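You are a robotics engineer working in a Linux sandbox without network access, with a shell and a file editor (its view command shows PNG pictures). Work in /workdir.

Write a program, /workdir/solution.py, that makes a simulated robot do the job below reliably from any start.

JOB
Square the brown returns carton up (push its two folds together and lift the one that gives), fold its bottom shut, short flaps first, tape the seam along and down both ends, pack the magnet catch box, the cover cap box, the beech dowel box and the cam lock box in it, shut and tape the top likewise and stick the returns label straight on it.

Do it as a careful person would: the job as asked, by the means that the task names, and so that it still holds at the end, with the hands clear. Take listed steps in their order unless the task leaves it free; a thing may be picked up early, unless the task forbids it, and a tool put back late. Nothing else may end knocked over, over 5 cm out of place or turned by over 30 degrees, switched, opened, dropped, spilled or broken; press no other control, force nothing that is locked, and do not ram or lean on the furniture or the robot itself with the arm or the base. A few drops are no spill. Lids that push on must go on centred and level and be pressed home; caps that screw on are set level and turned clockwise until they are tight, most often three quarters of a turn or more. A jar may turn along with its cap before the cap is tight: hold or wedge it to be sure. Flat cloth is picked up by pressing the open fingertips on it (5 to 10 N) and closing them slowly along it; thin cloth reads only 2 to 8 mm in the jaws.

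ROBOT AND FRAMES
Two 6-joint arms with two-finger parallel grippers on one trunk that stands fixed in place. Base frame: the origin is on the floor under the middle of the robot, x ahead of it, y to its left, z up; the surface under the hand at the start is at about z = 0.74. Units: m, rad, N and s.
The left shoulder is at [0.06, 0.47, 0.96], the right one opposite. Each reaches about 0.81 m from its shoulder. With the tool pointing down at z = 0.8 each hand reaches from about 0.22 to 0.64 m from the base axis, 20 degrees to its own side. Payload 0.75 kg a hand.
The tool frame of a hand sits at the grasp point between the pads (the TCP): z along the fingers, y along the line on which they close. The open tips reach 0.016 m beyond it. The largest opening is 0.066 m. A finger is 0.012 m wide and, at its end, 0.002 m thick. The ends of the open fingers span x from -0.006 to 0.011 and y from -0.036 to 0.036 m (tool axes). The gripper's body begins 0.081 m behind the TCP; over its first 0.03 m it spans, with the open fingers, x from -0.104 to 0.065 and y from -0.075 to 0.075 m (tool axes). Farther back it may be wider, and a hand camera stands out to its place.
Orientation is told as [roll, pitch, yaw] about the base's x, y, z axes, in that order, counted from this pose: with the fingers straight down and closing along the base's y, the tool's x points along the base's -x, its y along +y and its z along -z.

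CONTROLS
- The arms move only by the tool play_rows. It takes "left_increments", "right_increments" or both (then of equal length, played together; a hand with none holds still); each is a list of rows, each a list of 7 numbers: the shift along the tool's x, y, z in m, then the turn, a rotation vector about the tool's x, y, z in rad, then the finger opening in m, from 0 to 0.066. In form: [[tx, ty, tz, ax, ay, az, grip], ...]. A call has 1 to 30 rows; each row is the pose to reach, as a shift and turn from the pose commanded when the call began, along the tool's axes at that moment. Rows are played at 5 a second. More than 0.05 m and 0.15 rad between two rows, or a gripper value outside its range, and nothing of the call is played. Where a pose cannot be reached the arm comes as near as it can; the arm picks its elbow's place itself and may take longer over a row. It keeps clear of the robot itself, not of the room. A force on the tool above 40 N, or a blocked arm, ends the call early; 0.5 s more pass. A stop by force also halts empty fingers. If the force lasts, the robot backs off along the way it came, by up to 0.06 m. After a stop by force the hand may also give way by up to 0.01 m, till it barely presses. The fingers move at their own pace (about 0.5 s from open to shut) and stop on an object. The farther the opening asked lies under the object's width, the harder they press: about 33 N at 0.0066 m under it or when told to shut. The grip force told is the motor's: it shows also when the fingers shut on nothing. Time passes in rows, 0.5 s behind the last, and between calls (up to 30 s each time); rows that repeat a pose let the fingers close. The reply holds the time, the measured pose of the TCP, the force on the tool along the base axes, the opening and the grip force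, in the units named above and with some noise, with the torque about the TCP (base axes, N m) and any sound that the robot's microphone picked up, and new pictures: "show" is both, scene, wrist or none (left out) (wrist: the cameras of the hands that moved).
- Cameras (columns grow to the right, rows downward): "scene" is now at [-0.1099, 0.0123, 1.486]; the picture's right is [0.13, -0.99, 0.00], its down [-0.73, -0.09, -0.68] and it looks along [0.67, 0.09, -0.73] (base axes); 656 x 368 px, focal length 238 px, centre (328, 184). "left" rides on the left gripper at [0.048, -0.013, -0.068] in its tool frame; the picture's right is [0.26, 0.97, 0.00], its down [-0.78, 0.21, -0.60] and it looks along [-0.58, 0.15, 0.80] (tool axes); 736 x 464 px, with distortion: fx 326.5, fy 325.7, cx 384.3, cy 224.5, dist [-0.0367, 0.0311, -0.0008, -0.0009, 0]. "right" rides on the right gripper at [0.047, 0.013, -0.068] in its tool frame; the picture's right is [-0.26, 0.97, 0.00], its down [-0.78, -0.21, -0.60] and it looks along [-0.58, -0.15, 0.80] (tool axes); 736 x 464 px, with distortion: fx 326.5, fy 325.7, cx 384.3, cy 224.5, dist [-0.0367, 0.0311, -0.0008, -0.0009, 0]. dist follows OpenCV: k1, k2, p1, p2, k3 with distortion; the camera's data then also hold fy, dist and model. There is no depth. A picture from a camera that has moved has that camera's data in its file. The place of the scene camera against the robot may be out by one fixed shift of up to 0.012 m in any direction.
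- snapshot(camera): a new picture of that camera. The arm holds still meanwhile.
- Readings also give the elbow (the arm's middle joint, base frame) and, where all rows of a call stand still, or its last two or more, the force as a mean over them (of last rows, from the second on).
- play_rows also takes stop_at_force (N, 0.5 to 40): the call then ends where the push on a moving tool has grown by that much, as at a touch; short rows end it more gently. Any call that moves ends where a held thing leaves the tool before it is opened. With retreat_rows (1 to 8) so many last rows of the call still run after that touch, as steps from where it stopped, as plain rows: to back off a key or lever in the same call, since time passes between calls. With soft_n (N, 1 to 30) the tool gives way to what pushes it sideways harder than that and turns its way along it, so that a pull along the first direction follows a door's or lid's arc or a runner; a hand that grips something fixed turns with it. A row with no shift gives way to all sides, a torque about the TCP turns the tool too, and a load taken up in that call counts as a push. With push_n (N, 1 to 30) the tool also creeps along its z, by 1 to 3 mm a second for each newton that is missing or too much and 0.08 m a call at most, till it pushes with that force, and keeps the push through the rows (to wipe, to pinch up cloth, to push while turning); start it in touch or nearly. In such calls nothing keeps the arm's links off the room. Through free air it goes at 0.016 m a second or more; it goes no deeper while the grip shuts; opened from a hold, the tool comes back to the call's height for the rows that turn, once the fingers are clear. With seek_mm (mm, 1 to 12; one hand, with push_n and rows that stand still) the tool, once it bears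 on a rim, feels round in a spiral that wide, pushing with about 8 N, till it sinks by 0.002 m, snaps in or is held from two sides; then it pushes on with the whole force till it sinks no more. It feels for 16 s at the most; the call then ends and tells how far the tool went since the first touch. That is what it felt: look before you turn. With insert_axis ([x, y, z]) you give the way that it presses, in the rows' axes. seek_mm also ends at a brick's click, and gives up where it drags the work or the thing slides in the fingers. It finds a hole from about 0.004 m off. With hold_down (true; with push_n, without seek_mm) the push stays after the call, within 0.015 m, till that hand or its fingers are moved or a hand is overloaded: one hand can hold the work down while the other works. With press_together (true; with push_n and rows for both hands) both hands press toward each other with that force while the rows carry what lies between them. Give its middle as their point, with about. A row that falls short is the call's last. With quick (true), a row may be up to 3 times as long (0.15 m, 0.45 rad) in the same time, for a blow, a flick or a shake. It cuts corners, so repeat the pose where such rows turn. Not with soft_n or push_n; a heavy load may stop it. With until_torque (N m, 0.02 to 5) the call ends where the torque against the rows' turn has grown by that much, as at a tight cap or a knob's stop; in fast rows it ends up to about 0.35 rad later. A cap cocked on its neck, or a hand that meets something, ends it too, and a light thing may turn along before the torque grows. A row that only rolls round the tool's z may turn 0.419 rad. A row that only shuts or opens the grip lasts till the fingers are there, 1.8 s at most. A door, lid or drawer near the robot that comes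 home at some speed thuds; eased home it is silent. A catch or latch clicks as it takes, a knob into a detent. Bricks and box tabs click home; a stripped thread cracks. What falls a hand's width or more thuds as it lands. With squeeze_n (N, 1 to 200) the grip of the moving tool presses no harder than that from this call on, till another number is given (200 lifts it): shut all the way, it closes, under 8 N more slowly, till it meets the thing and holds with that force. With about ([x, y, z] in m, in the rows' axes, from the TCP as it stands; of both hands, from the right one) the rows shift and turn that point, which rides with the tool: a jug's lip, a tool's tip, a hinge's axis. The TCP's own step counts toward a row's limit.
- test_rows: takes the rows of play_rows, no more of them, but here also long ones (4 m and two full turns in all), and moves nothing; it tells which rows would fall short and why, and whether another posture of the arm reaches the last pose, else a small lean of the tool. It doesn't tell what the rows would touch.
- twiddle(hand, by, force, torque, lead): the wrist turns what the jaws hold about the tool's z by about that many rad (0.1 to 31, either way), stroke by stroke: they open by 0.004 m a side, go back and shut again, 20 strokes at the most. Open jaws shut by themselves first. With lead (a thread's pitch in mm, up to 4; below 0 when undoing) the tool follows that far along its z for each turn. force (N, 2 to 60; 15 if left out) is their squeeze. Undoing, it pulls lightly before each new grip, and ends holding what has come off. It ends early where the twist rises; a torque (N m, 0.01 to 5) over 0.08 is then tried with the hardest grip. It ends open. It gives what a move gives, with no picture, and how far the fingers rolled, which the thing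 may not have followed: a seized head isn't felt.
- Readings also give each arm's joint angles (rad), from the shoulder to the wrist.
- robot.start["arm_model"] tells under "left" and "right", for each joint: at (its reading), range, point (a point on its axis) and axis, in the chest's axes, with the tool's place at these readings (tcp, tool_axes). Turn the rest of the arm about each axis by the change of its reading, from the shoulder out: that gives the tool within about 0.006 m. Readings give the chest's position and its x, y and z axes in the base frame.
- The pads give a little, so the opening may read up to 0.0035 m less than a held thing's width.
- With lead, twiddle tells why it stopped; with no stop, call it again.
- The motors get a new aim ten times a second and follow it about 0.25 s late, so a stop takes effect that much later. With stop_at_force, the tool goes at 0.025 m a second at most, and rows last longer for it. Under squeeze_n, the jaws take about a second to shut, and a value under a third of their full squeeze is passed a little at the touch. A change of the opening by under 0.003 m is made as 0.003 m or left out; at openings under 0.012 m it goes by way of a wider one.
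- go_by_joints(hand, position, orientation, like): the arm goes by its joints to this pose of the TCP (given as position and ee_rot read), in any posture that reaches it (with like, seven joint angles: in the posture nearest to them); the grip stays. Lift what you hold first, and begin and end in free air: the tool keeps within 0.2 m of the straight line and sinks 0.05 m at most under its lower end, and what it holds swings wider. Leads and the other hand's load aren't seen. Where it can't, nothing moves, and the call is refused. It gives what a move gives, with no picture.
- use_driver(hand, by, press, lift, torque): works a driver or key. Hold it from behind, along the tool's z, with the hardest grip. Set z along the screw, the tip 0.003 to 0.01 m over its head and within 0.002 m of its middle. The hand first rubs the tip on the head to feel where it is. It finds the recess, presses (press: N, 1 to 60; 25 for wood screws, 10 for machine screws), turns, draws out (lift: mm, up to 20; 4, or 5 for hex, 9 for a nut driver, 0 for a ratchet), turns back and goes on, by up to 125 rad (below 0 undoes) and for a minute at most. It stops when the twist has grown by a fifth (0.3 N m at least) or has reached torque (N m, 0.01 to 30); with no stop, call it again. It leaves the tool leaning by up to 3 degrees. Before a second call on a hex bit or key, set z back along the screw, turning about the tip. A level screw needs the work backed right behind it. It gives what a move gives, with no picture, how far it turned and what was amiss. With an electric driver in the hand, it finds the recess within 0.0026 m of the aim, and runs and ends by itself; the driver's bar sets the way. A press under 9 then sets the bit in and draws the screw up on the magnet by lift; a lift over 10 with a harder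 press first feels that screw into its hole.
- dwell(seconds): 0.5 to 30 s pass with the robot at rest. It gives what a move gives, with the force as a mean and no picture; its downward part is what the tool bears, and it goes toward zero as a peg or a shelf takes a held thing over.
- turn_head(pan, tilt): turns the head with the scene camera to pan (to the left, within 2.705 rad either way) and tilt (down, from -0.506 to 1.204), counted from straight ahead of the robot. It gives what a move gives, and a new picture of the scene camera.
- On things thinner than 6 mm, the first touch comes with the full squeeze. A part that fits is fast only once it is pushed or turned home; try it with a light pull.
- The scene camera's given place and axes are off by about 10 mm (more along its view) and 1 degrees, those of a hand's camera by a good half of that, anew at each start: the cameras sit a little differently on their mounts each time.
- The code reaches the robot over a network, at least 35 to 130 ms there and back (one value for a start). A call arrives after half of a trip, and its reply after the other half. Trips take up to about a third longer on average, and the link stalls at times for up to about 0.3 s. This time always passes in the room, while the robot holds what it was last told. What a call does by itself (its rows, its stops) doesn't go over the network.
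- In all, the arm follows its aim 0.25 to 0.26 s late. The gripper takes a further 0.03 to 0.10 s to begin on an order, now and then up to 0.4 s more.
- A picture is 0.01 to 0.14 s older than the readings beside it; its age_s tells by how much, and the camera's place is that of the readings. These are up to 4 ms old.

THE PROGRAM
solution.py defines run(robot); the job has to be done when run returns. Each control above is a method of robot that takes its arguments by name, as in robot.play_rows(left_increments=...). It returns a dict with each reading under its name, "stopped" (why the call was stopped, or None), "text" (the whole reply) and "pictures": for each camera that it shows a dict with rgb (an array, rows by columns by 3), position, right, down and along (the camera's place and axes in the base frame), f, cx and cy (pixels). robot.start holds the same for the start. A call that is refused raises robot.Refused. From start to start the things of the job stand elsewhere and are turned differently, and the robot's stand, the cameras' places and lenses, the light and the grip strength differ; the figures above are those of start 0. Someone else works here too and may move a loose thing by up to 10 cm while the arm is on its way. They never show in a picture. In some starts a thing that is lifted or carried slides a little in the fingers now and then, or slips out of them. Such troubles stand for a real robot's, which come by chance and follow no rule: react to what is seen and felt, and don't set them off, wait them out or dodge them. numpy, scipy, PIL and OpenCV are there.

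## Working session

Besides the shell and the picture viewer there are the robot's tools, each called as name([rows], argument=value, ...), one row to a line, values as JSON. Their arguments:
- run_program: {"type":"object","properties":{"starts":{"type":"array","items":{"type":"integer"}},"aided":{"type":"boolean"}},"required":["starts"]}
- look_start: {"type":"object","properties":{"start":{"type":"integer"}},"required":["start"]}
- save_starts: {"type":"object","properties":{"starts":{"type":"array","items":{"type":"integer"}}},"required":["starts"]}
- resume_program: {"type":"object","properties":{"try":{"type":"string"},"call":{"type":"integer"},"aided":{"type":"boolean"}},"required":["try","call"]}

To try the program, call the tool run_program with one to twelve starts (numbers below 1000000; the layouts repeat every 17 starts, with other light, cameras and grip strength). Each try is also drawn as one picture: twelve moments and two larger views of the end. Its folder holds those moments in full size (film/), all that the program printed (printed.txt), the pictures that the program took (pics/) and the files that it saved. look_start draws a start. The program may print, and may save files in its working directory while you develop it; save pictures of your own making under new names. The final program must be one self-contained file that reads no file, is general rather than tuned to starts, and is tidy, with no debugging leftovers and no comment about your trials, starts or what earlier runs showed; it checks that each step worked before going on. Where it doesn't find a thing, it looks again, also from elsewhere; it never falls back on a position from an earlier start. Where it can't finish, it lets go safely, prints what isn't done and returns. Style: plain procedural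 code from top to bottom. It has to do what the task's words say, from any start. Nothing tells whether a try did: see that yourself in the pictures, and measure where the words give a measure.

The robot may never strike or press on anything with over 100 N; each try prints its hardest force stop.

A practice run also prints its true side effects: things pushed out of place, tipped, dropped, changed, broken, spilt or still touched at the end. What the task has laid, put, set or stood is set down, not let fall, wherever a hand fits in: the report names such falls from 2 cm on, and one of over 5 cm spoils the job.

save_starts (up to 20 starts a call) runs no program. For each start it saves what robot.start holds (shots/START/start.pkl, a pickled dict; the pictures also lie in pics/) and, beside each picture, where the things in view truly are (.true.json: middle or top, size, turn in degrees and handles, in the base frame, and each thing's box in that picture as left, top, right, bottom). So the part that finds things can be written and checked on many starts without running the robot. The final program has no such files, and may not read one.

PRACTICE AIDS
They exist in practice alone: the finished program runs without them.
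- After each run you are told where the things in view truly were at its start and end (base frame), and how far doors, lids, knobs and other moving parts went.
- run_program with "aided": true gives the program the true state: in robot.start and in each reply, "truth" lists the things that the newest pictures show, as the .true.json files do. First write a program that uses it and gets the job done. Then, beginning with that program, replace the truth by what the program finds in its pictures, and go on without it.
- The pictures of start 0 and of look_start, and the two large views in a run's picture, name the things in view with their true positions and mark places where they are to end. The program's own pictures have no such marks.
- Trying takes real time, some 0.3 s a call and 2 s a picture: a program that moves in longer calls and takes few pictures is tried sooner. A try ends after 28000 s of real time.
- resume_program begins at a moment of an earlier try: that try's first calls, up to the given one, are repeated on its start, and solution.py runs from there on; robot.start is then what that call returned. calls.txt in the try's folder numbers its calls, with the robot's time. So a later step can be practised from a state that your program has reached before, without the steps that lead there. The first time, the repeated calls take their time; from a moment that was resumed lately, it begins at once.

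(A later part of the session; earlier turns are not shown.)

```bash
cd /workdir; wc -l src/*.py dev/*.py | tail -80
```

```text
    29 dev/carton_see.py
    29 dev/ctl.py
    24 dev/e1.py
    36 dev/e2.py
    28 dev/e3.py
    25 dev/e4.py
    33 dev/e5.py
    17 dev/e6.py
    29 dev/err2.py
    41 dev/err3.py
    48 dev/errmodel.py
    13 dev/fake.py
    35 dev/fitlag.py
    26 dev/geo.py
    17 dev/kin.py
    29 dev/kp.py
    29 dev/lay.py
    17 dev/layout.py
    11 dev/lib.py
   170 dev/lib0.py
    22 dev/mont.py
    59 dev/pnp.py
    23 dev/reach.py
     6 dev/t1.py
    13 dev/t10.py
    11 dev/t11.py
     4 dev/t12.py
     9 dev/t13.py
    11 dev/t14.py
    19 dev/t15.py
    21 dev/t16.py
     3 dev/t17.py
    17 dev/t18.py
    10 dev/t19.py
     6 dev/t2.py
     8 dev/t20.py
     6 dev/t21.py
    11 dev/t22.py
    15 dev/t23.py
     5 dev/t24.py
     5 dev/t25.py
     8 dev/t3.py
    15 dev/t4.py
     5 dev/t5.py
    27 dev/t6.py
    14 dev/t7.py
    17 dev/t8.py
    18 dev/t9.py
    16 dev/t_cal.py
     9 dev/w1.py
    27 dev/w2.py
    14 dev/w3.py
    21 dev/w4.py
    16 dev/w5.py
    31 dev/w6.py
    14 dev/w7.py
     3 dev/w8.py
     6 dev/x1.py
    35 dev/x2.py
    33 dev/x3.py
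    45 dev/x4.py
    20 dev/x5.py
    42 dev/x6.py
    29 dev/x7.py
    17 dev/x8.py
     8 dev/y1.py
    19 dev/y2.py
     7 dev/y3.py
    40 dev/y4.py
    21 dev/y5.py
    26 dev/y6.py
    19 dev/y7.py
    20 dev/z1.py
    22 dev/z2.py
    45 dev/z3.py
    27 dev/z4.py
    24 dev/z5.py
    18 dev/z6.py
    15 dev/z7.py
  4095 total
```

```bash
cd /workdir; cat src/a_core.py src/b_see.py
```

```text
"""Squares up, packs, tapes and labels the returns carton with two arms.

Poses are 4 x 4 matrices in the base frame; lengths are in metres and angles in degrees, joint angles in radians.
"""
import math
from types import SimpleNamespace

import cv2
import numpy as np
from scipy.ndimage import map_coordinates
from scipy.spatial.transform import Rotation

X, Y, Z = np.eye(3)
TABLE = 0.74


class Trouble(Exception):
    """A step could not be done."""


class Lost(Trouble):
    """A thing is not where it was last seen, or has left the fingers."""


# ---------------------------------------------------------------- geometry

def vec(*values):
    return np.array(values, float)


def unit(v):
    return np.asarray(v, float) / np.linalg.norm(v)


def pose(position, axes=np.eye(3)):
    T = np.eye(4)
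    T[:3, :3], T[:3, 3] = axes, position
    return T


def shift(x=0.0, y=0.0, z=0.0):
    return pose((x, y, z))


def spin(axis, degrees):
    return pose((0, 0, 0), cv2.Rodrigues(unit(axis) * math.radians(degrees))[0])


def nudge(twist):
    """The pose of a shift and a rotation vector, given as six numbers."""
    return pose(twist[:3], cv2.Rodrigues(np.array(twist[3:6], float))[0])


def twist_of(T):
    return np.r_[T[:3, 3], Rotation.from_matrix(T[:3, :3]).as_rotvec()]


def inverse(T):
    return pose(-T[:3, :3].T @ T[:3, 3], T[:3, :3].T)


def put(T, points):
    return np.asarray(points, float) @ T[:3, :3].T + T[:3, 3]


def blend(A, B, part):
    return A @ nudge(twist_of(inverse(A) @ B) * part)


def on_table(x, y, yaw):
    return shift(x, y, TABLE) @ spin(Z, yaw)


def yaw_of(T):
    return math.degrees(math.atan2(T[1, 0], T[0, 0]))


def wrap(degrees, period=360.0):
    return (degrees + period / 2) % period - period / 2


def solve(misfit, sizes, tolerance, rounds=1, guess=0.0):
    """The unknowns, of about these sizes, that make the misfits least, and the weights of that finding.

    Misfits well over the tolerance count little.
    """
    x = np.zeros(len(sizes)) + np.divide(guess, sizes)
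    for _ in range(rounds):
        here = misfit(x * sizes)
        slope = np.column_stack([(misfit((x + step) * sizes) - here) / 1e-3 for step in 1e-3 * np.eye(len(x))])
        change = np.zeros(len(x))
        for ease in (4, 2, 1, 1, 1, 1):
            trust = 1 / (1 + ((here + slope @ change) / (ease * tolerance)) ** 2)
            weights = slope.T @ (slope * trust[:, None]) + np.eye(len(x))
            change = -np.linalg.solve(weights, slope.T @ (trust * here) + x)
        x += change
    return x * sizes, weights / np.outer(sizes, sizes)


# ---------------------------------------------------------------- the arms

UPPER_ARM = vec(0.0595, 0.0, 0.3)
FOREARM, HAND, TIP = 0.3, 0.2, 0.016
OPEN = 0.066
JOINT_LOW = vec(-3.054, -1.815, 0.035, -3.054, -1.832, -3.054)
JOINT_HIGH = vec(3.054, 1.221, 3.106, 3.054, 2.199, 3.054)
STIFFNESS = vec(155.0, 115.0, 220.0, 85.0, 85.0, 11.5)
DOWN = spin(Y, 180)


def new_arm(name, side):
    return SimpleNamespace(name=name, side=side, shoulder=vec(0.06, 0.47 * side, 0.96), error=np.zeros(15),
                           grip=OPEN, push=np.zeros(3), load=(0.0, np.zeros(3)), drag=np.zeros(6), trim=np.zeros(6),
                           held=np.zeros((0, 3)), point=np.zeros(3))


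LEFT, RIGHT = new_arm("left", 1), new_arm("right", -1)
ARMS = (LEFT, RIGHT)
JOB = SimpleNamespace(robot=None, blocks={}, heard="", gun=None, label=None, boxes={}, packed=[])


def chain(arm, q):
    """A point on each joint's axis, the axes, and the tool's pose as the motors would read it at joint angles q."""
    R, p = np.eye(3), arm.shoulder
    points, axes = [], []
    for joint, link in enumerate((0 * Z, UPPER_ARM, FOREARM * Z, 0 * Z, 0 * Z, HAND * Z)):
        axis = Y if joint in (1, 2, 4) else -arm.side * Z
        points.append(p)
        axes.append(R @ axis)
        R = R @ cv2.Rodrigues(axis * q[joint])[0]
        p = p + R @ link
    return np.array(points), np.array(axes), pose(p, R)


def tool_at(arm, q, error=None):
    """Where the tool truly is at readings q. The error holds six joint offsets, a shoulder shift and a camera twist."""
    error = arm.error if error is None else error
    return pose(error[6:9]) @ chain(arm, q + error[:6])[2]


def postures(arm, T):
    """The readings, for both ways of bending the wrist, at which the tool truly has pose T."""
    wrist = T[:3, 3] - HAND * T[:3, 2] - arm.shoulder - arm.error[6:9]
    upper, crook = np.linalg.norm(UPPER_ARM), math.atan2(UPPER_ARM[0], UPPER_ARM[2])
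    cosine = (wrist @ wrist - upper ** 2 - FOREARM ** 2) / (2 * upper * FOREARM)
    if abs(cosine) > 1:
        return []
    waist, bend = math.atan2(wrist[1], wrist[0]), math.acos(cosine)
    lean = (math.atan2(math.hypot(wrist[0], wrist[1]), wrist[2])
            - math.atan2(FOREARM * math.sin(bend), upper + FOREARM * math.cos(bend)))
    M = (cv2.Rodrigues(Z * waist)[0] @ cv2.Rodrigues(Y * (lean + bend))[0]).T @ T[:3, :3]
    found = []
    for way in (1, -1):
        roll, twirl = math.atan2(way * M[1, 2], way * M[0, 2]), math.atan2(way * M[2, 1], -way * M[2, 0])
        pitch = way * math.acos(np.clip(M[2, 2], -1, 1))
        found.append(vec(-arm.side * waist, lean - crook, bend + crook, -arm.side * roll, pitch, -arm.side * twirl)
                     - arm.error[:6])
    return found


def leeway(q):
    """How far the joints are from their limits and the elbow from being stretched."""
    return min(np.min(q - JOINT_LOW), np.min(JOINT_HIGH - q), np.min(q[..., 2]) - 0.35)


def posture_near(arm, T, near):
    found = postures(arm, T)
    return min(found, key=lambda q: np.abs(q - near).sum()) if found else None


def best_posture(arm, poses):
    """The leeway and the first posture of the best way to pass through the poses without flipping the wrist."""
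    best = (-math.inf, None)
    for first in postures(arm, poses[0]):
        q, room = first, leeway(first)
        for T in poses[1:]:
            following = posture_near(arm, T, q)
            if following is None or np.abs(following - q).max() > 2.0:
                room = -math.inf
                break
            q, room = following, min(room, leeway(following))
        if min(room, 0.3) > min(best[0], 0.3):
            best = (room, first)
    return best


def lag(arm, q):
    """By how much the command has to lead readings q against gravity, joint friction and the wanted push."""
    points, axes, T = chain(arm, q)
    shoulder, elbow, wrist = points[0], points[2], points[3]
    masses = ((1, 0.8, 0.2 * shoulder + 0.8 * elbow), (2, 0.8, 0.4 * elbow + 0.6 * wrist),
              (4, 0.75, wrist + 0.07 * T[:3, 2]), (5, 0.1, put(T, (-0.08, 0, -0.125))))

    def torque(force, point):
        return np.sum(axes * np.cross(point - points, force), axis=1)

    weight = sum(torque(-9.8 * mass * Z, point)[1] for _, mass, point in masses)
    sag = vec(0, -0.0035 - 0.00275 * weight, -0.0055, 0, 0, 0)
    effort = torque(arm.push, put(T, arm.point)) + torque(9.8 * arm.load[0] * Z, put(T, arm.load[1]))
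    friction = vec(0.003, 0.0075 + 0.0017 * abs(weight + effort[1]), 0.0085, 0.004, 0.0045, 0.004)
    return sag + 0.9 * friction * arm.drag + effort / STIFFNESS + arm.trim


def take(reply):
    """Notes the readings of a reply."""
    for arm in ARMS:
        arm.q = np.delete(np.array(reply[arm.name + "_joint angles"], float), 2)
        arm.pose = tool_at(arm, arm.q)
        arm.force = np.array(reply[arm.name + "_force"], float)
        arm.torque = np.array(reply[arm.name + "_torque"], float)  #D
        arm.width = reply[arm.name + "_gripper_width"]
    return reply


def rest_where_it_is(arm):
    arm.trim, arm.drag, arm.push = np.zeros(6), np.zeros(6), np.zeros(3)
    arm.aim, arm.goal, arm.sent = arm.q, arm.pose, chain(arm, arm.q + lag(arm, arm.q))[2]


def commands_for(arm, poses, push):
    """The commanded poses that bring the tool through the poses, while its push changes evenly to the given one."""
    commands, first_push = [], arm.push
    for count, T in enumerate(poses, 1):
        q = posture_near(arm, T, arm.aim)
        if q is None or leeway(q) < 0 or np.abs(q - arm.aim).max() > 1.0:
            raise Trouble(f"the {arm.name} arm cannot reach {T[:3, 3].round(3)}")
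        arm.drag = np.clip(arm.drag + (q - arm.aim) / 0.0015, -1, 1)
        arm.trim = arm.trim * np.exp(-np.abs(q - arm.aim).max() / 0.3)
        arm.push = first_push + (push - first_push) * count / len(poses)
        arm.aim, arm.goal = q, T
        commands.append(chain(arm, q + lag(arm, q))[2])
    return commands


def send(arms, tracks, **options):
    """Plays one list of commanded poses for each arm, with rows put in where a step is too long."""
    rows, last = [], [arm.sent for arm in arms]
    for row in zip(*tracks):
        steps = [twist_of(inverse(A) @ B) for A, B in zip(last, row)]
        parts = max(int(max(np.linalg.norm(s[:3]) / 0.048, np.linalg.norm(s[3:]) / 0.145)) + 1 for s in steps)
        rows += [[blend(A, B, k / parts) for A, B in zip(last, row)] for k in range(1, parts + 1)]
        last = row
    for first in range(0, len(rows), 30):
        batch = rows[first:first + 30]
        increments = {arm.name + "_increments": [[*map(float, twist_of(inverse(arm.sent) @ row[k])), float(arm.grip)]
                                                 for row in batch] for k, arm in enumerate(arms)}
        reply = take(JOB.robot.play_rows(**increments, **options))
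        for arm, T in zip(arms, batch[-1]):
            arm.sent = T
        JOB.heard += reply["text"].partition("heard:")[2].partition("\n")[0]
        trace(arms, reply)  #D
        if reply["stopped"] or "out of reach" in reply["text"]:
            for arm in arms:
                rest_where_it_is(arm)
            raise (Lost if "left the tool" in reply["text"] else Trouble)(reply["stopped"] or "a pose is out of reach")


def glide(*legs, speed=0.12, **options):
    """Moves the arms together. Each leg is (arm, poses) or (arm, poses, push), with equally many poses."""
    arms = [leg[0] for leg in legs]
    tracks, last = [[] for _ in legs], [arm.goal for arm in arms]
    for row in zip(*(leg[1] for leg in legs)):
        steps = [twist_of(inverse(A) @ B) for A, B in zip(last, row)]
        length = max(max(np.linalg.norm(s[:3]), 0.2 * np.linalg.norm(s[3:])) for s in steps)
        parts = max(1, math.ceil(length / (0.2 * speed) - 0.01))
        for track, A, B in zip(tracks, last, row):
            track += [blend(A, B, k / parts) for k in range(1, parts + 1)]
        last = row
    pushes = [leg[2] if len(leg) > 2 else leg[0].push for leg in legs]
    send(arms, [commands_for(*each) for each in zip(arms, tracks, pushes)], **options)


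def move(arm, *poses, speed=0.12, push=None, **options):
    glide((arm, poses, arm.push if push is None else push), speed=speed, **options)


def set_grip(arm, opening, **options):
    arm.grip = opening
    send([arm], [[arm.sent]], **options)


def miss(arm):
    """From the tool's goal to where it is."""
    return arm.pose[:3, 3] - arm.goal[:3, 3]


def settle(*arms, within=0.002):
    """Trims the commands of arms in free air until their tools are at their goals."""
    for _ in range(3):
        off = [arm for arm in arms if np.linalg.norm(miss(arm)) > within or np.abs(arm.aim - arm.q).max() > 0.012]
        if not off:
            return
        for arm in off:
            wanting = arm.aim - arm.q
            arm.drag = np.where(np.abs(wanting) > 0.0012, np.sign(wanting), arm.drag)
            arm.trim = arm.trim + np.where(np.abs(wanting) > 0.0012, 0.6 * wanting, 0)
        glide(*((arm, [arm.goal]) for arm in off))


def joint_path(stops, step):
    """Postures by way of the stops. The two roll joints stand still while the wrist is nearly straight."""
    way = [stops[0]]
    for start, goal in zip(stops, stops[1:]):
        first, last = (np.r_[q[:4], math.copysign(max(abs(q[4]), 0.3), q[4]), q[5]] for q in (start, goal))
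        way.append(first)
        if first[4] * last[4] < 0:
            crossing = [first + (last - first) * (first[4] - bend) / (first[4] - last[4])
                        for bend in np.sign(first[4]) * vec(0.3, -0.3)]
            way += [np.where(np.isin(range(6), (3, 5)), np.mean(crossing, axis=0), q) for q in crossing]
        way += [last, goal]
    return np.concatenate([np.linspace(A, B, 2 + int(np.abs(B - A).max() / step))[1:] for A, B in zip(way, way[1:])])


def follow(arm, stops):
    """Goes by way of postures, which may flip the wrist, and waits a little at each so as not to cut the corner."""
    arm.trim, arm.push, commands = np.zeros(6), np.zeros(3), []
    for stop in stops:
        commands += commands[-1:]
        path = joint_path([arm.aim, stop], 0.015)
        tools, last = [chain(arm, q)[2] for q in path], chain(arm, arm.aim)[2]
        for k, q in enumerate(path):
            following = min(k + 1, len(path) - 1)
            step = twist_of(inverse(last) @ tools[following])
            if following == k or max(np.linalg.norm(step[:3]) / 0.045, np.linalg.norm(step[3:]) / 0.135,
                                     np.abs(path[following] - arm.aim).max() / 0.18) > 1:
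                arm.drag = np.clip(arm.drag + (q - arm.aim) / 0.0015, -1, 1)
                arm.aim, last = q, tools[k]
                commands.append(chain(arm, q + lag(arm, q))[2])
    arm.goal = tool_at(arm, arm.aim)
    send([arm], [commands])
    if np.abs(arm.q - arm.aim).max() > 0.25:
        log("    WRONG BRANCH", arm.q.round(2), arm.aim.round(2))  #D
        go_by_joints(arm, arm.aim)


def go_by_joints(arm, q):
    """Lets the robot find its own way to a posture, after which the commanded pose is known exactly."""
    command = chain(arm, q + lag(arm, q))[2]
    angles = Rotation.from_matrix(command[:3, :3] @ DOWN[:3, :3].T).as_euler("xyz")
    try:
        reply = take(JOB.robot.go_by_joints(hand=arm.name, position=command[:3, 3].tolist(), orientation=angles.tolist(),
                                            like=np.insert(q, 2, 0.0).tolist()))
    except JOB.robot.Refused:
        reply = {"stopped": "refused"}
    arm.aim, arm.goal, arm.sent = q, tool_at(arm, q), command
    if reply["stopped"]:
        rest_where_it_is(arm)
        raise Trouble(f"the {arm.name} arm did not get to {command[:3, 3].round(3)}")


def fingers(tips, heading, lean, roll=0.0):
    """The pose with the fingertips at a place, leaning from straight down toward a heading.

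    With no roll the fingers are side by side and the small camera is under them.
    """
    return pose(tips) @ spin(Z, heading) @ spin(Y, -lean) @ DOWN @ spin(Z, roll) @ shift(z=-TIP)

# ---------------------------------------------------------------- pictures

def camera_pose(picture):
    left, _, right = np.linalg.svd(np.column_stack([picture["right"], picture["down"], picture["along"]]))
    return pose(picture["position"], left @ right)


def view_of(picture, camera):
    lens = np.array([[picture["f"], 0, picture["cx"]], [0, picture.get("fy", picture["f"]), picture["cy"]], [0, 0, 1.0]])
    return SimpleNamespace(rgb=np.asarray(picture["rgb"], np.float32), camera=camera, lens=lens,
                           distortion=np.array(picture.get("dist", np.zeros(5)), float))


def eye_in_tool(arm, error=None):
    return arm.mount @ nudge((arm.error if error is None else error)[9:])


def look(arm=None):
    """A new picture of the arm's hand camera, or of the scene camera."""
    name = arm.name if arm else "scene"
    picture = JOB.robot.snapshot(camera=name)["pictures"][name]
    if arm is None:
        view = view_of(picture, camera_pose(picture) @ JOB.head_error)
    else:
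        read = postures_as_read(arm, camera_pose(picture) @ inverse(arm.mount))
        view = view_of(picture, tool_at(arm, read) @ eye_in_tool(arm))
        view.q = read
    keep(view, name)  #D
    return view


def postures_as_read(arm, T):
    """The readings at which the motors tell pose T."""
    return posture_near(arm, pose(arm.error[6:9]) @ T, arm.q - arm.error[:6]) + arm.error[:6]


def project(view, points, camera=None):
    seen = put(inverse(view.camera if camera is None else camera), points)
    x, y = (seen[..., k] / np.maximum(seen[..., 2], 0.01) for k in (0, 1))
    k1, k2, p1, p2 = view.distortion[:4]
    r = np.minimum(x * x + y * y, 4.0)
    bulge = 1 + k1 * r + k2 * r * r
    flat = np.stack([x * bulge + 2 * p1 * x * y + p2 * (r + 2 * x * x), y * bulge + p1 * (r + 2 * y * y) + 2 * p2 * x * y], -1)
    return flat * np.diag(view.lens)[:2] + view.lens[:2, 2]


def sample(image, pixels):
    """The image's values at the pixels, not a number outside it."""
    return map_coordinates(image, [pixels[..., 1], pixels[..., 0]], order=1, cval=np.nan)


def from_above(view, image, centre, half, height, step):
    """The image as seen from above on a level plane: rows run along x and columns along y. Also gives the places."""
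    along = [centre[k] + np.arange(-half[k], half[k] + step / 2, step) for k in (0, 1)]
    places = np.stack([*np.meshgrid(*along, indexing="ij"), np.full((len(along[0]), len(along[1])), height)], -1)
    return sample(image, project(view, places)).astype(np.float32), places


def aiming(arm, eye, target, heading):
    """The tool's pose at which its camera looks from the eye at the target, with the picture's top toward a heading."""
    along = unit(np.subtract(target, eye))
    right = unit(np.cross(along, spin(Z, heading)[:3, 0]))
    return pose(eye, np.column_stack([right, np.cross(along, right), along])) @ inverse(eye_in_tool(arm))


def warmth(view):
    """Red less blue: high on card, negative on the blue table, near zero on the grey robot."""
    smooth = cv2.GaussianBlur(view.rgb, (0, 0), 0.7)
    return smooth[..., 0] - smooth[..., 2]


def hue(view):
    """The same as a ratio, which shade does not change: about 1 on card and 0 on the table."""
    smooth = cv2.GaussianBlur(view.rgb, (0, 0), 0.7)
    ratio = np.log((smooth[..., 0] + 12) / (smooth[..., 2] + 12))
    blue = ratio[(ratio < -0.12) & (smooth[..., 2] > 50)]
    return (ratio - (np.median(blue) if blue.size > 500 else -0.35)) / 0.95


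def outline(segments, spacing):
    """Points along the segments, and a point a little farther on for each."""
    points, ahead = [], []
    for start, end in np.asarray(segments, float):
        run = np.linspace(start, end, max(2, int(np.linalg.norm(end - start) / spacing)))
        points.append(run)
        ahead.append(run + 0.001 * unit(end - start))
    return np.concatenate(points), np.concatenate(ahead)


def normals_at(pixels, pixels_ahead):
    """Outward normals of an outline that runs anticlockwise as the camera sees it."""
    tangent = pixels_ahead - pixels
    tangent /= np.linalg.norm(tangent, axis=1, keepdims=True) + 1e-9
    return np.column_stack([-tangent[:, 1], tangent[:, 0]])


# ---------------------------------------------------------------- the flat carton, and calibration on it

# The flat carton's frame lies under the middle of its lower long wall, with x along the folds and y to the left.
FLAT_MIDDLE = vec(0.0, -0.075, 0.012)
FLAT_EDGES = [((-0.1265, -0.050, 0.014), (-0.1265, -0.250, 0.014)), ((0.1265, -0.250, 0.014), (0.1265, -0.050, 0.014)),
              ((-0.1253, 0.100, 0.0077), (-0.1253, -0.040, 0.0126)), ((0.1253, -0.040, 0.0126), (0.1253, 0.100, 0.0077)),
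              ((0.120, 0.1025, 0.0076), (0.055, 0.1025, 0.0076)), ((-0.055, 0.1025, 0.0076), (-0.120, 0.1025, 0.0076)),
              ((-0.120, -0.2524, 0.013), (-0.055, -0.2524, 0.013)), ((0.055, -0.2524, 0.013), (0.120, -0.2524, 0.013))]


def spot_flat_carton(view):
    """The flat carton's pose to a few millimetres, or None."""
    step = 0.004
    tone, places = from_above(view, hue(view), (0.44, -0.08), (0.34, 0.46), TABLE + 0.01, step)
    vote = np.nan_to_num((tone > 0.7) * 1.0 - (tone < 0.25)).astype(np.float32)
    grid = np.stack(np.meshgrid(*[np.arange(-60, 61) * step] * 2, indexing="ij"), -1)
    best = (0.0, None)
    for yaw in range(-60, 61, 2):
        beyond = np.max(np.abs(grid @ spin(Z, yaw)[:2, :2]) - (0.126, 0.178), axis=-1)
        inner, rim = (beyond < 0) & (beyond > -0.03), (beyond > 0) & (beyond < 0.012)
        kernel = 0.3 * (beyond < 0) / np.sum(beyond < 0) + 0.3 * inner / inner.sum() - 0.4 * rim / rim.sum()
        score = cv2.filter2D(vote, -1, kernel.astype(np.float32), borderType=cv2.BORDER_CONSTANT)
        if score.max() > best[0]:
            x, y, _ = places[np.unravel_index(score.argmax(), score.shape)]
            best = (score.max(), on_table(x, y, yaw) @ shift(y=-FLAT_MIDDLE[1]))
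    log("flat score", round(float(best[0]), 2))  #D
    return best[1] if best[0] > 0.6 else None


def card_edges(view, pixels, normals, reach, gap):
    """For each pixel the nearest way along its normal to where lit card ends and, within the gap, the table begins."""
    ways = np.arange(-reach - 3, reach + gap, 0.5)
    rays = pixels[:, None] + normals[:, None] * ways[:, None]
    warm, tone = sample(view.warmth, rays), sample(view.hue, rays)
    inside, count = 6, len(ways) - 6 - int(2 * gap)
    level = 0.45 * warm[:, :count]
    here, beyond = warm[:, inside:inside + count], warm[:, inside + 1:inside + 1 + count]
    table = np.lib.stride_tricks.sliding_window_view(tone < 0.25, int(2 * gap), axis=1).any(-1)[:, inside:inside + count]
    crossing = (here > level) & (beyond <= level) & (tone[:, :count] > 0.7) & (level > 12) & table
    with np.errstate(divide="ignore", invalid="ignore"):
        found = np.where(crossing, ways[inside:inside + count] + 0.5 * (here - level) / (here - beyond), np.inf)
    return found[np.arange(len(found)), np.abs(found).argmin(axis=1)]


def sight_flat_carton(view, flat, reach):
    """Fits the flat carton's outline. Gives the camera's pose in the carton's frame and its weights, or None."""
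    view.warmth, view.hue = warmth(view), hue(view)
    points, ahead = outline(FLAT_EDGES, 0.005)
    camera = inverse(flat) @ view.camera
    gap = max(4.0, 0.012 * view.lens[0, 0] / np.linalg.norm(camera[:3, 3] - FLAT_MIDDLE))
    for search in (reach, reach, reach / 2, reach / 4, 5, 3, 3):
        pixels = project(view, points, camera)
        normals = normals_at(pixels, project(view, ahead, camera))
        ways = card_edges(view, pixels, normals, search, gap)
        good = np.isfinite(ways)
        if good.sum() < 50:
            return None

        def misfit(twist):
            moved = project(view, points[good], camera @ nudge(twist)) - pixels[good]
            return np.sum(moved * normals[good], axis=1) - ways[good]

        change, weights = solve(misfit, np.repeat((0.03, 0.15), 3), search / 7)
        left_over = np.median(np.abs(misfit(change)))
        camera = camera @ nudge(change)
    log("   sight", good.sum(), left_over.round(2))  #D
    if left_over > 0.5:
        return None
    spread = np.linalg.inv(weights) * 0.6 ** 2 + np.diag(np.repeat((0.0004, 0.0008), 3) ** 2)
    return camera, np.linalg.cholesky(np.linalg.inv(spread)).T


# Ahead, to the arm's own side, above the table, and the heading of the picture's top.
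CALIBRATION_EYES = [(-0.10, 0.16, 0.30, 150), (0.04, 0.22, 0.27, 90), (0.10, 0.10, 0.30, 30), (-0.02, 0.04, 0.36, -20),
                    (-0.14, 0.00, 0.27, -100), (-0.08, 0.14, 0.36, -150), (-0.16, 0.02, 0.28, 170),
                    (0.00, 0.10, 0.28, 110), (-0.06, 0.26, 0.26, -60), (-0.12, 0.20, 0.33, 40)]
ERROR_SIZES = np.r_[np.radians([0.6, 0.3, 0.3, 1.5, 2.0, 1.5]), [0.003] * 3, [0.006] * 3, np.radians([0.5] * 3)]


def fit_errors(sights, head_sight, head, flat):
    """Sets both arms' errors and the scene camera's from the sights. Gives the carton's pose and each sight's misfit."""
    def unpack(x):
        return {"left": x[:15], "right": x[15:30]}, nudge(x[30:36]), flat @ shift(x[36], x[37]) @ nudge((0, 0, 0, 0, 0, x[38]))

    def misfits(x):
        errors, head_error, carton = unpack(x)
        cameras = [tool_at(arm, q, errors[arm.name]) @ eye_in_tool(arm, errors[arm.name]) for arm, q, _ in sights]
        seen = [sight for _, _, sight in sights] + [head_sight]
        return np.array([weights @ twist_of(inverse(carton @ found) @ camera)
                         for camera, (found, weights) in zip(cameras + [head @ head_error], seen)])

    sizes = np.r_[ERROR_SIZES, ERROR_SIZES, [0.01] * 3, [0.015] * 3, 0.1, 0.1, 0.5]
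    x = solve(lambda x: misfits(x).ravel(), sizes, 15.0, rounds=3)[0]
    errors, JOB.head_error, carton = unpack(x)
    for arm in ARMS:
        arm.error = errors[arm.name]
        arm.pose, arm.goal = tool_at(arm, arm.q), tool_at(arm, arm.aim)
    return carton, np.linalg.norm(misfits(x), axis=1)[:-1]


def find_flat_carton():
    """Looks with the scene camera. Gives the view, the carton's pose and the sight of it."""
    for _ in range(3):
        view = look()
        flat = spot_flat_carton(view)
        sight = None if flat is None else sight_flat_carton(view, flat, 8)
        if sight:
            return view, flat, sight
        JOB.robot.dwell(seconds=1.0)
    raise Trouble("the flat carton is not to be seen")


def calibrate():
    """Finds the arms' and cameras' errors from views of the flat carton, and with them the carton's pose."""
    for _ in range(3):
        JOB.head_error = np.eye(4)
        before, flat, head_sight = find_flat_carton()
        middle, sights = put(flat, FLAT_MIDDLE), []
        for arm in ARMS:
            for ahead, aside, up, heading in CALIBRATION_EYES:
                eye = middle + vec(ahead, aside * arm.side, up)
                for _ in range(4):
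                    room, posture = best_posture(arm, [aiming(arm, eye, middle, heading * arm.side)])
                    if room > 0.15:
                        swing(arm, tool_at(arm, posture), posture)
                        view = look(arm)
                        sight = sight_flat_carton(view, flat, 44)
                        sights += [(arm, view.q, sight)] if sight else []
                        break
                    eye[:2] += 0.05 * unit(arm.shoulder[:2] - eye[:2])
            park(arm)
        after = sight_flat_carton(look(), flat, 8)
        if not after or np.linalg.norm(put(inverse(after[0]), FLAT_MIDDLE) - put(inverse(head_sight[0]), FLAT_MIDDLE)) > 0.006:
            continue
        carton, misfit = fit_errors(sights, head_sight, before.camera, flat)
        log("misfit", misfit.round(1))  #D
        sights = [sight for sight, size in zip(sights, misfit) if size < 8]
        if all(sum(sight[0] is arm for sight in sights) >= 5 for arm in ARMS):
            JOB.flat = fit_errors(sights, head_sight, before.camera, flat)[0] if len(sights) < len(misfit) else carton
            return
    raise Trouble("the cameras could not be calibrated on the flat carton")


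def begin(robot):
    JOB.robot, JOB.head_error = robot, np.eye(4)
    take(robot.start)
    for arm in ARMS:
        rest_where_it_is(arm)
        arm.mount = inverse(arm.pose) @ camera_pose(robot.start["pictures"][arm.name])
    take(robot.turn_head(pan=0.0, tilt=0.95))
    park(LEFT, RIGHT)
```

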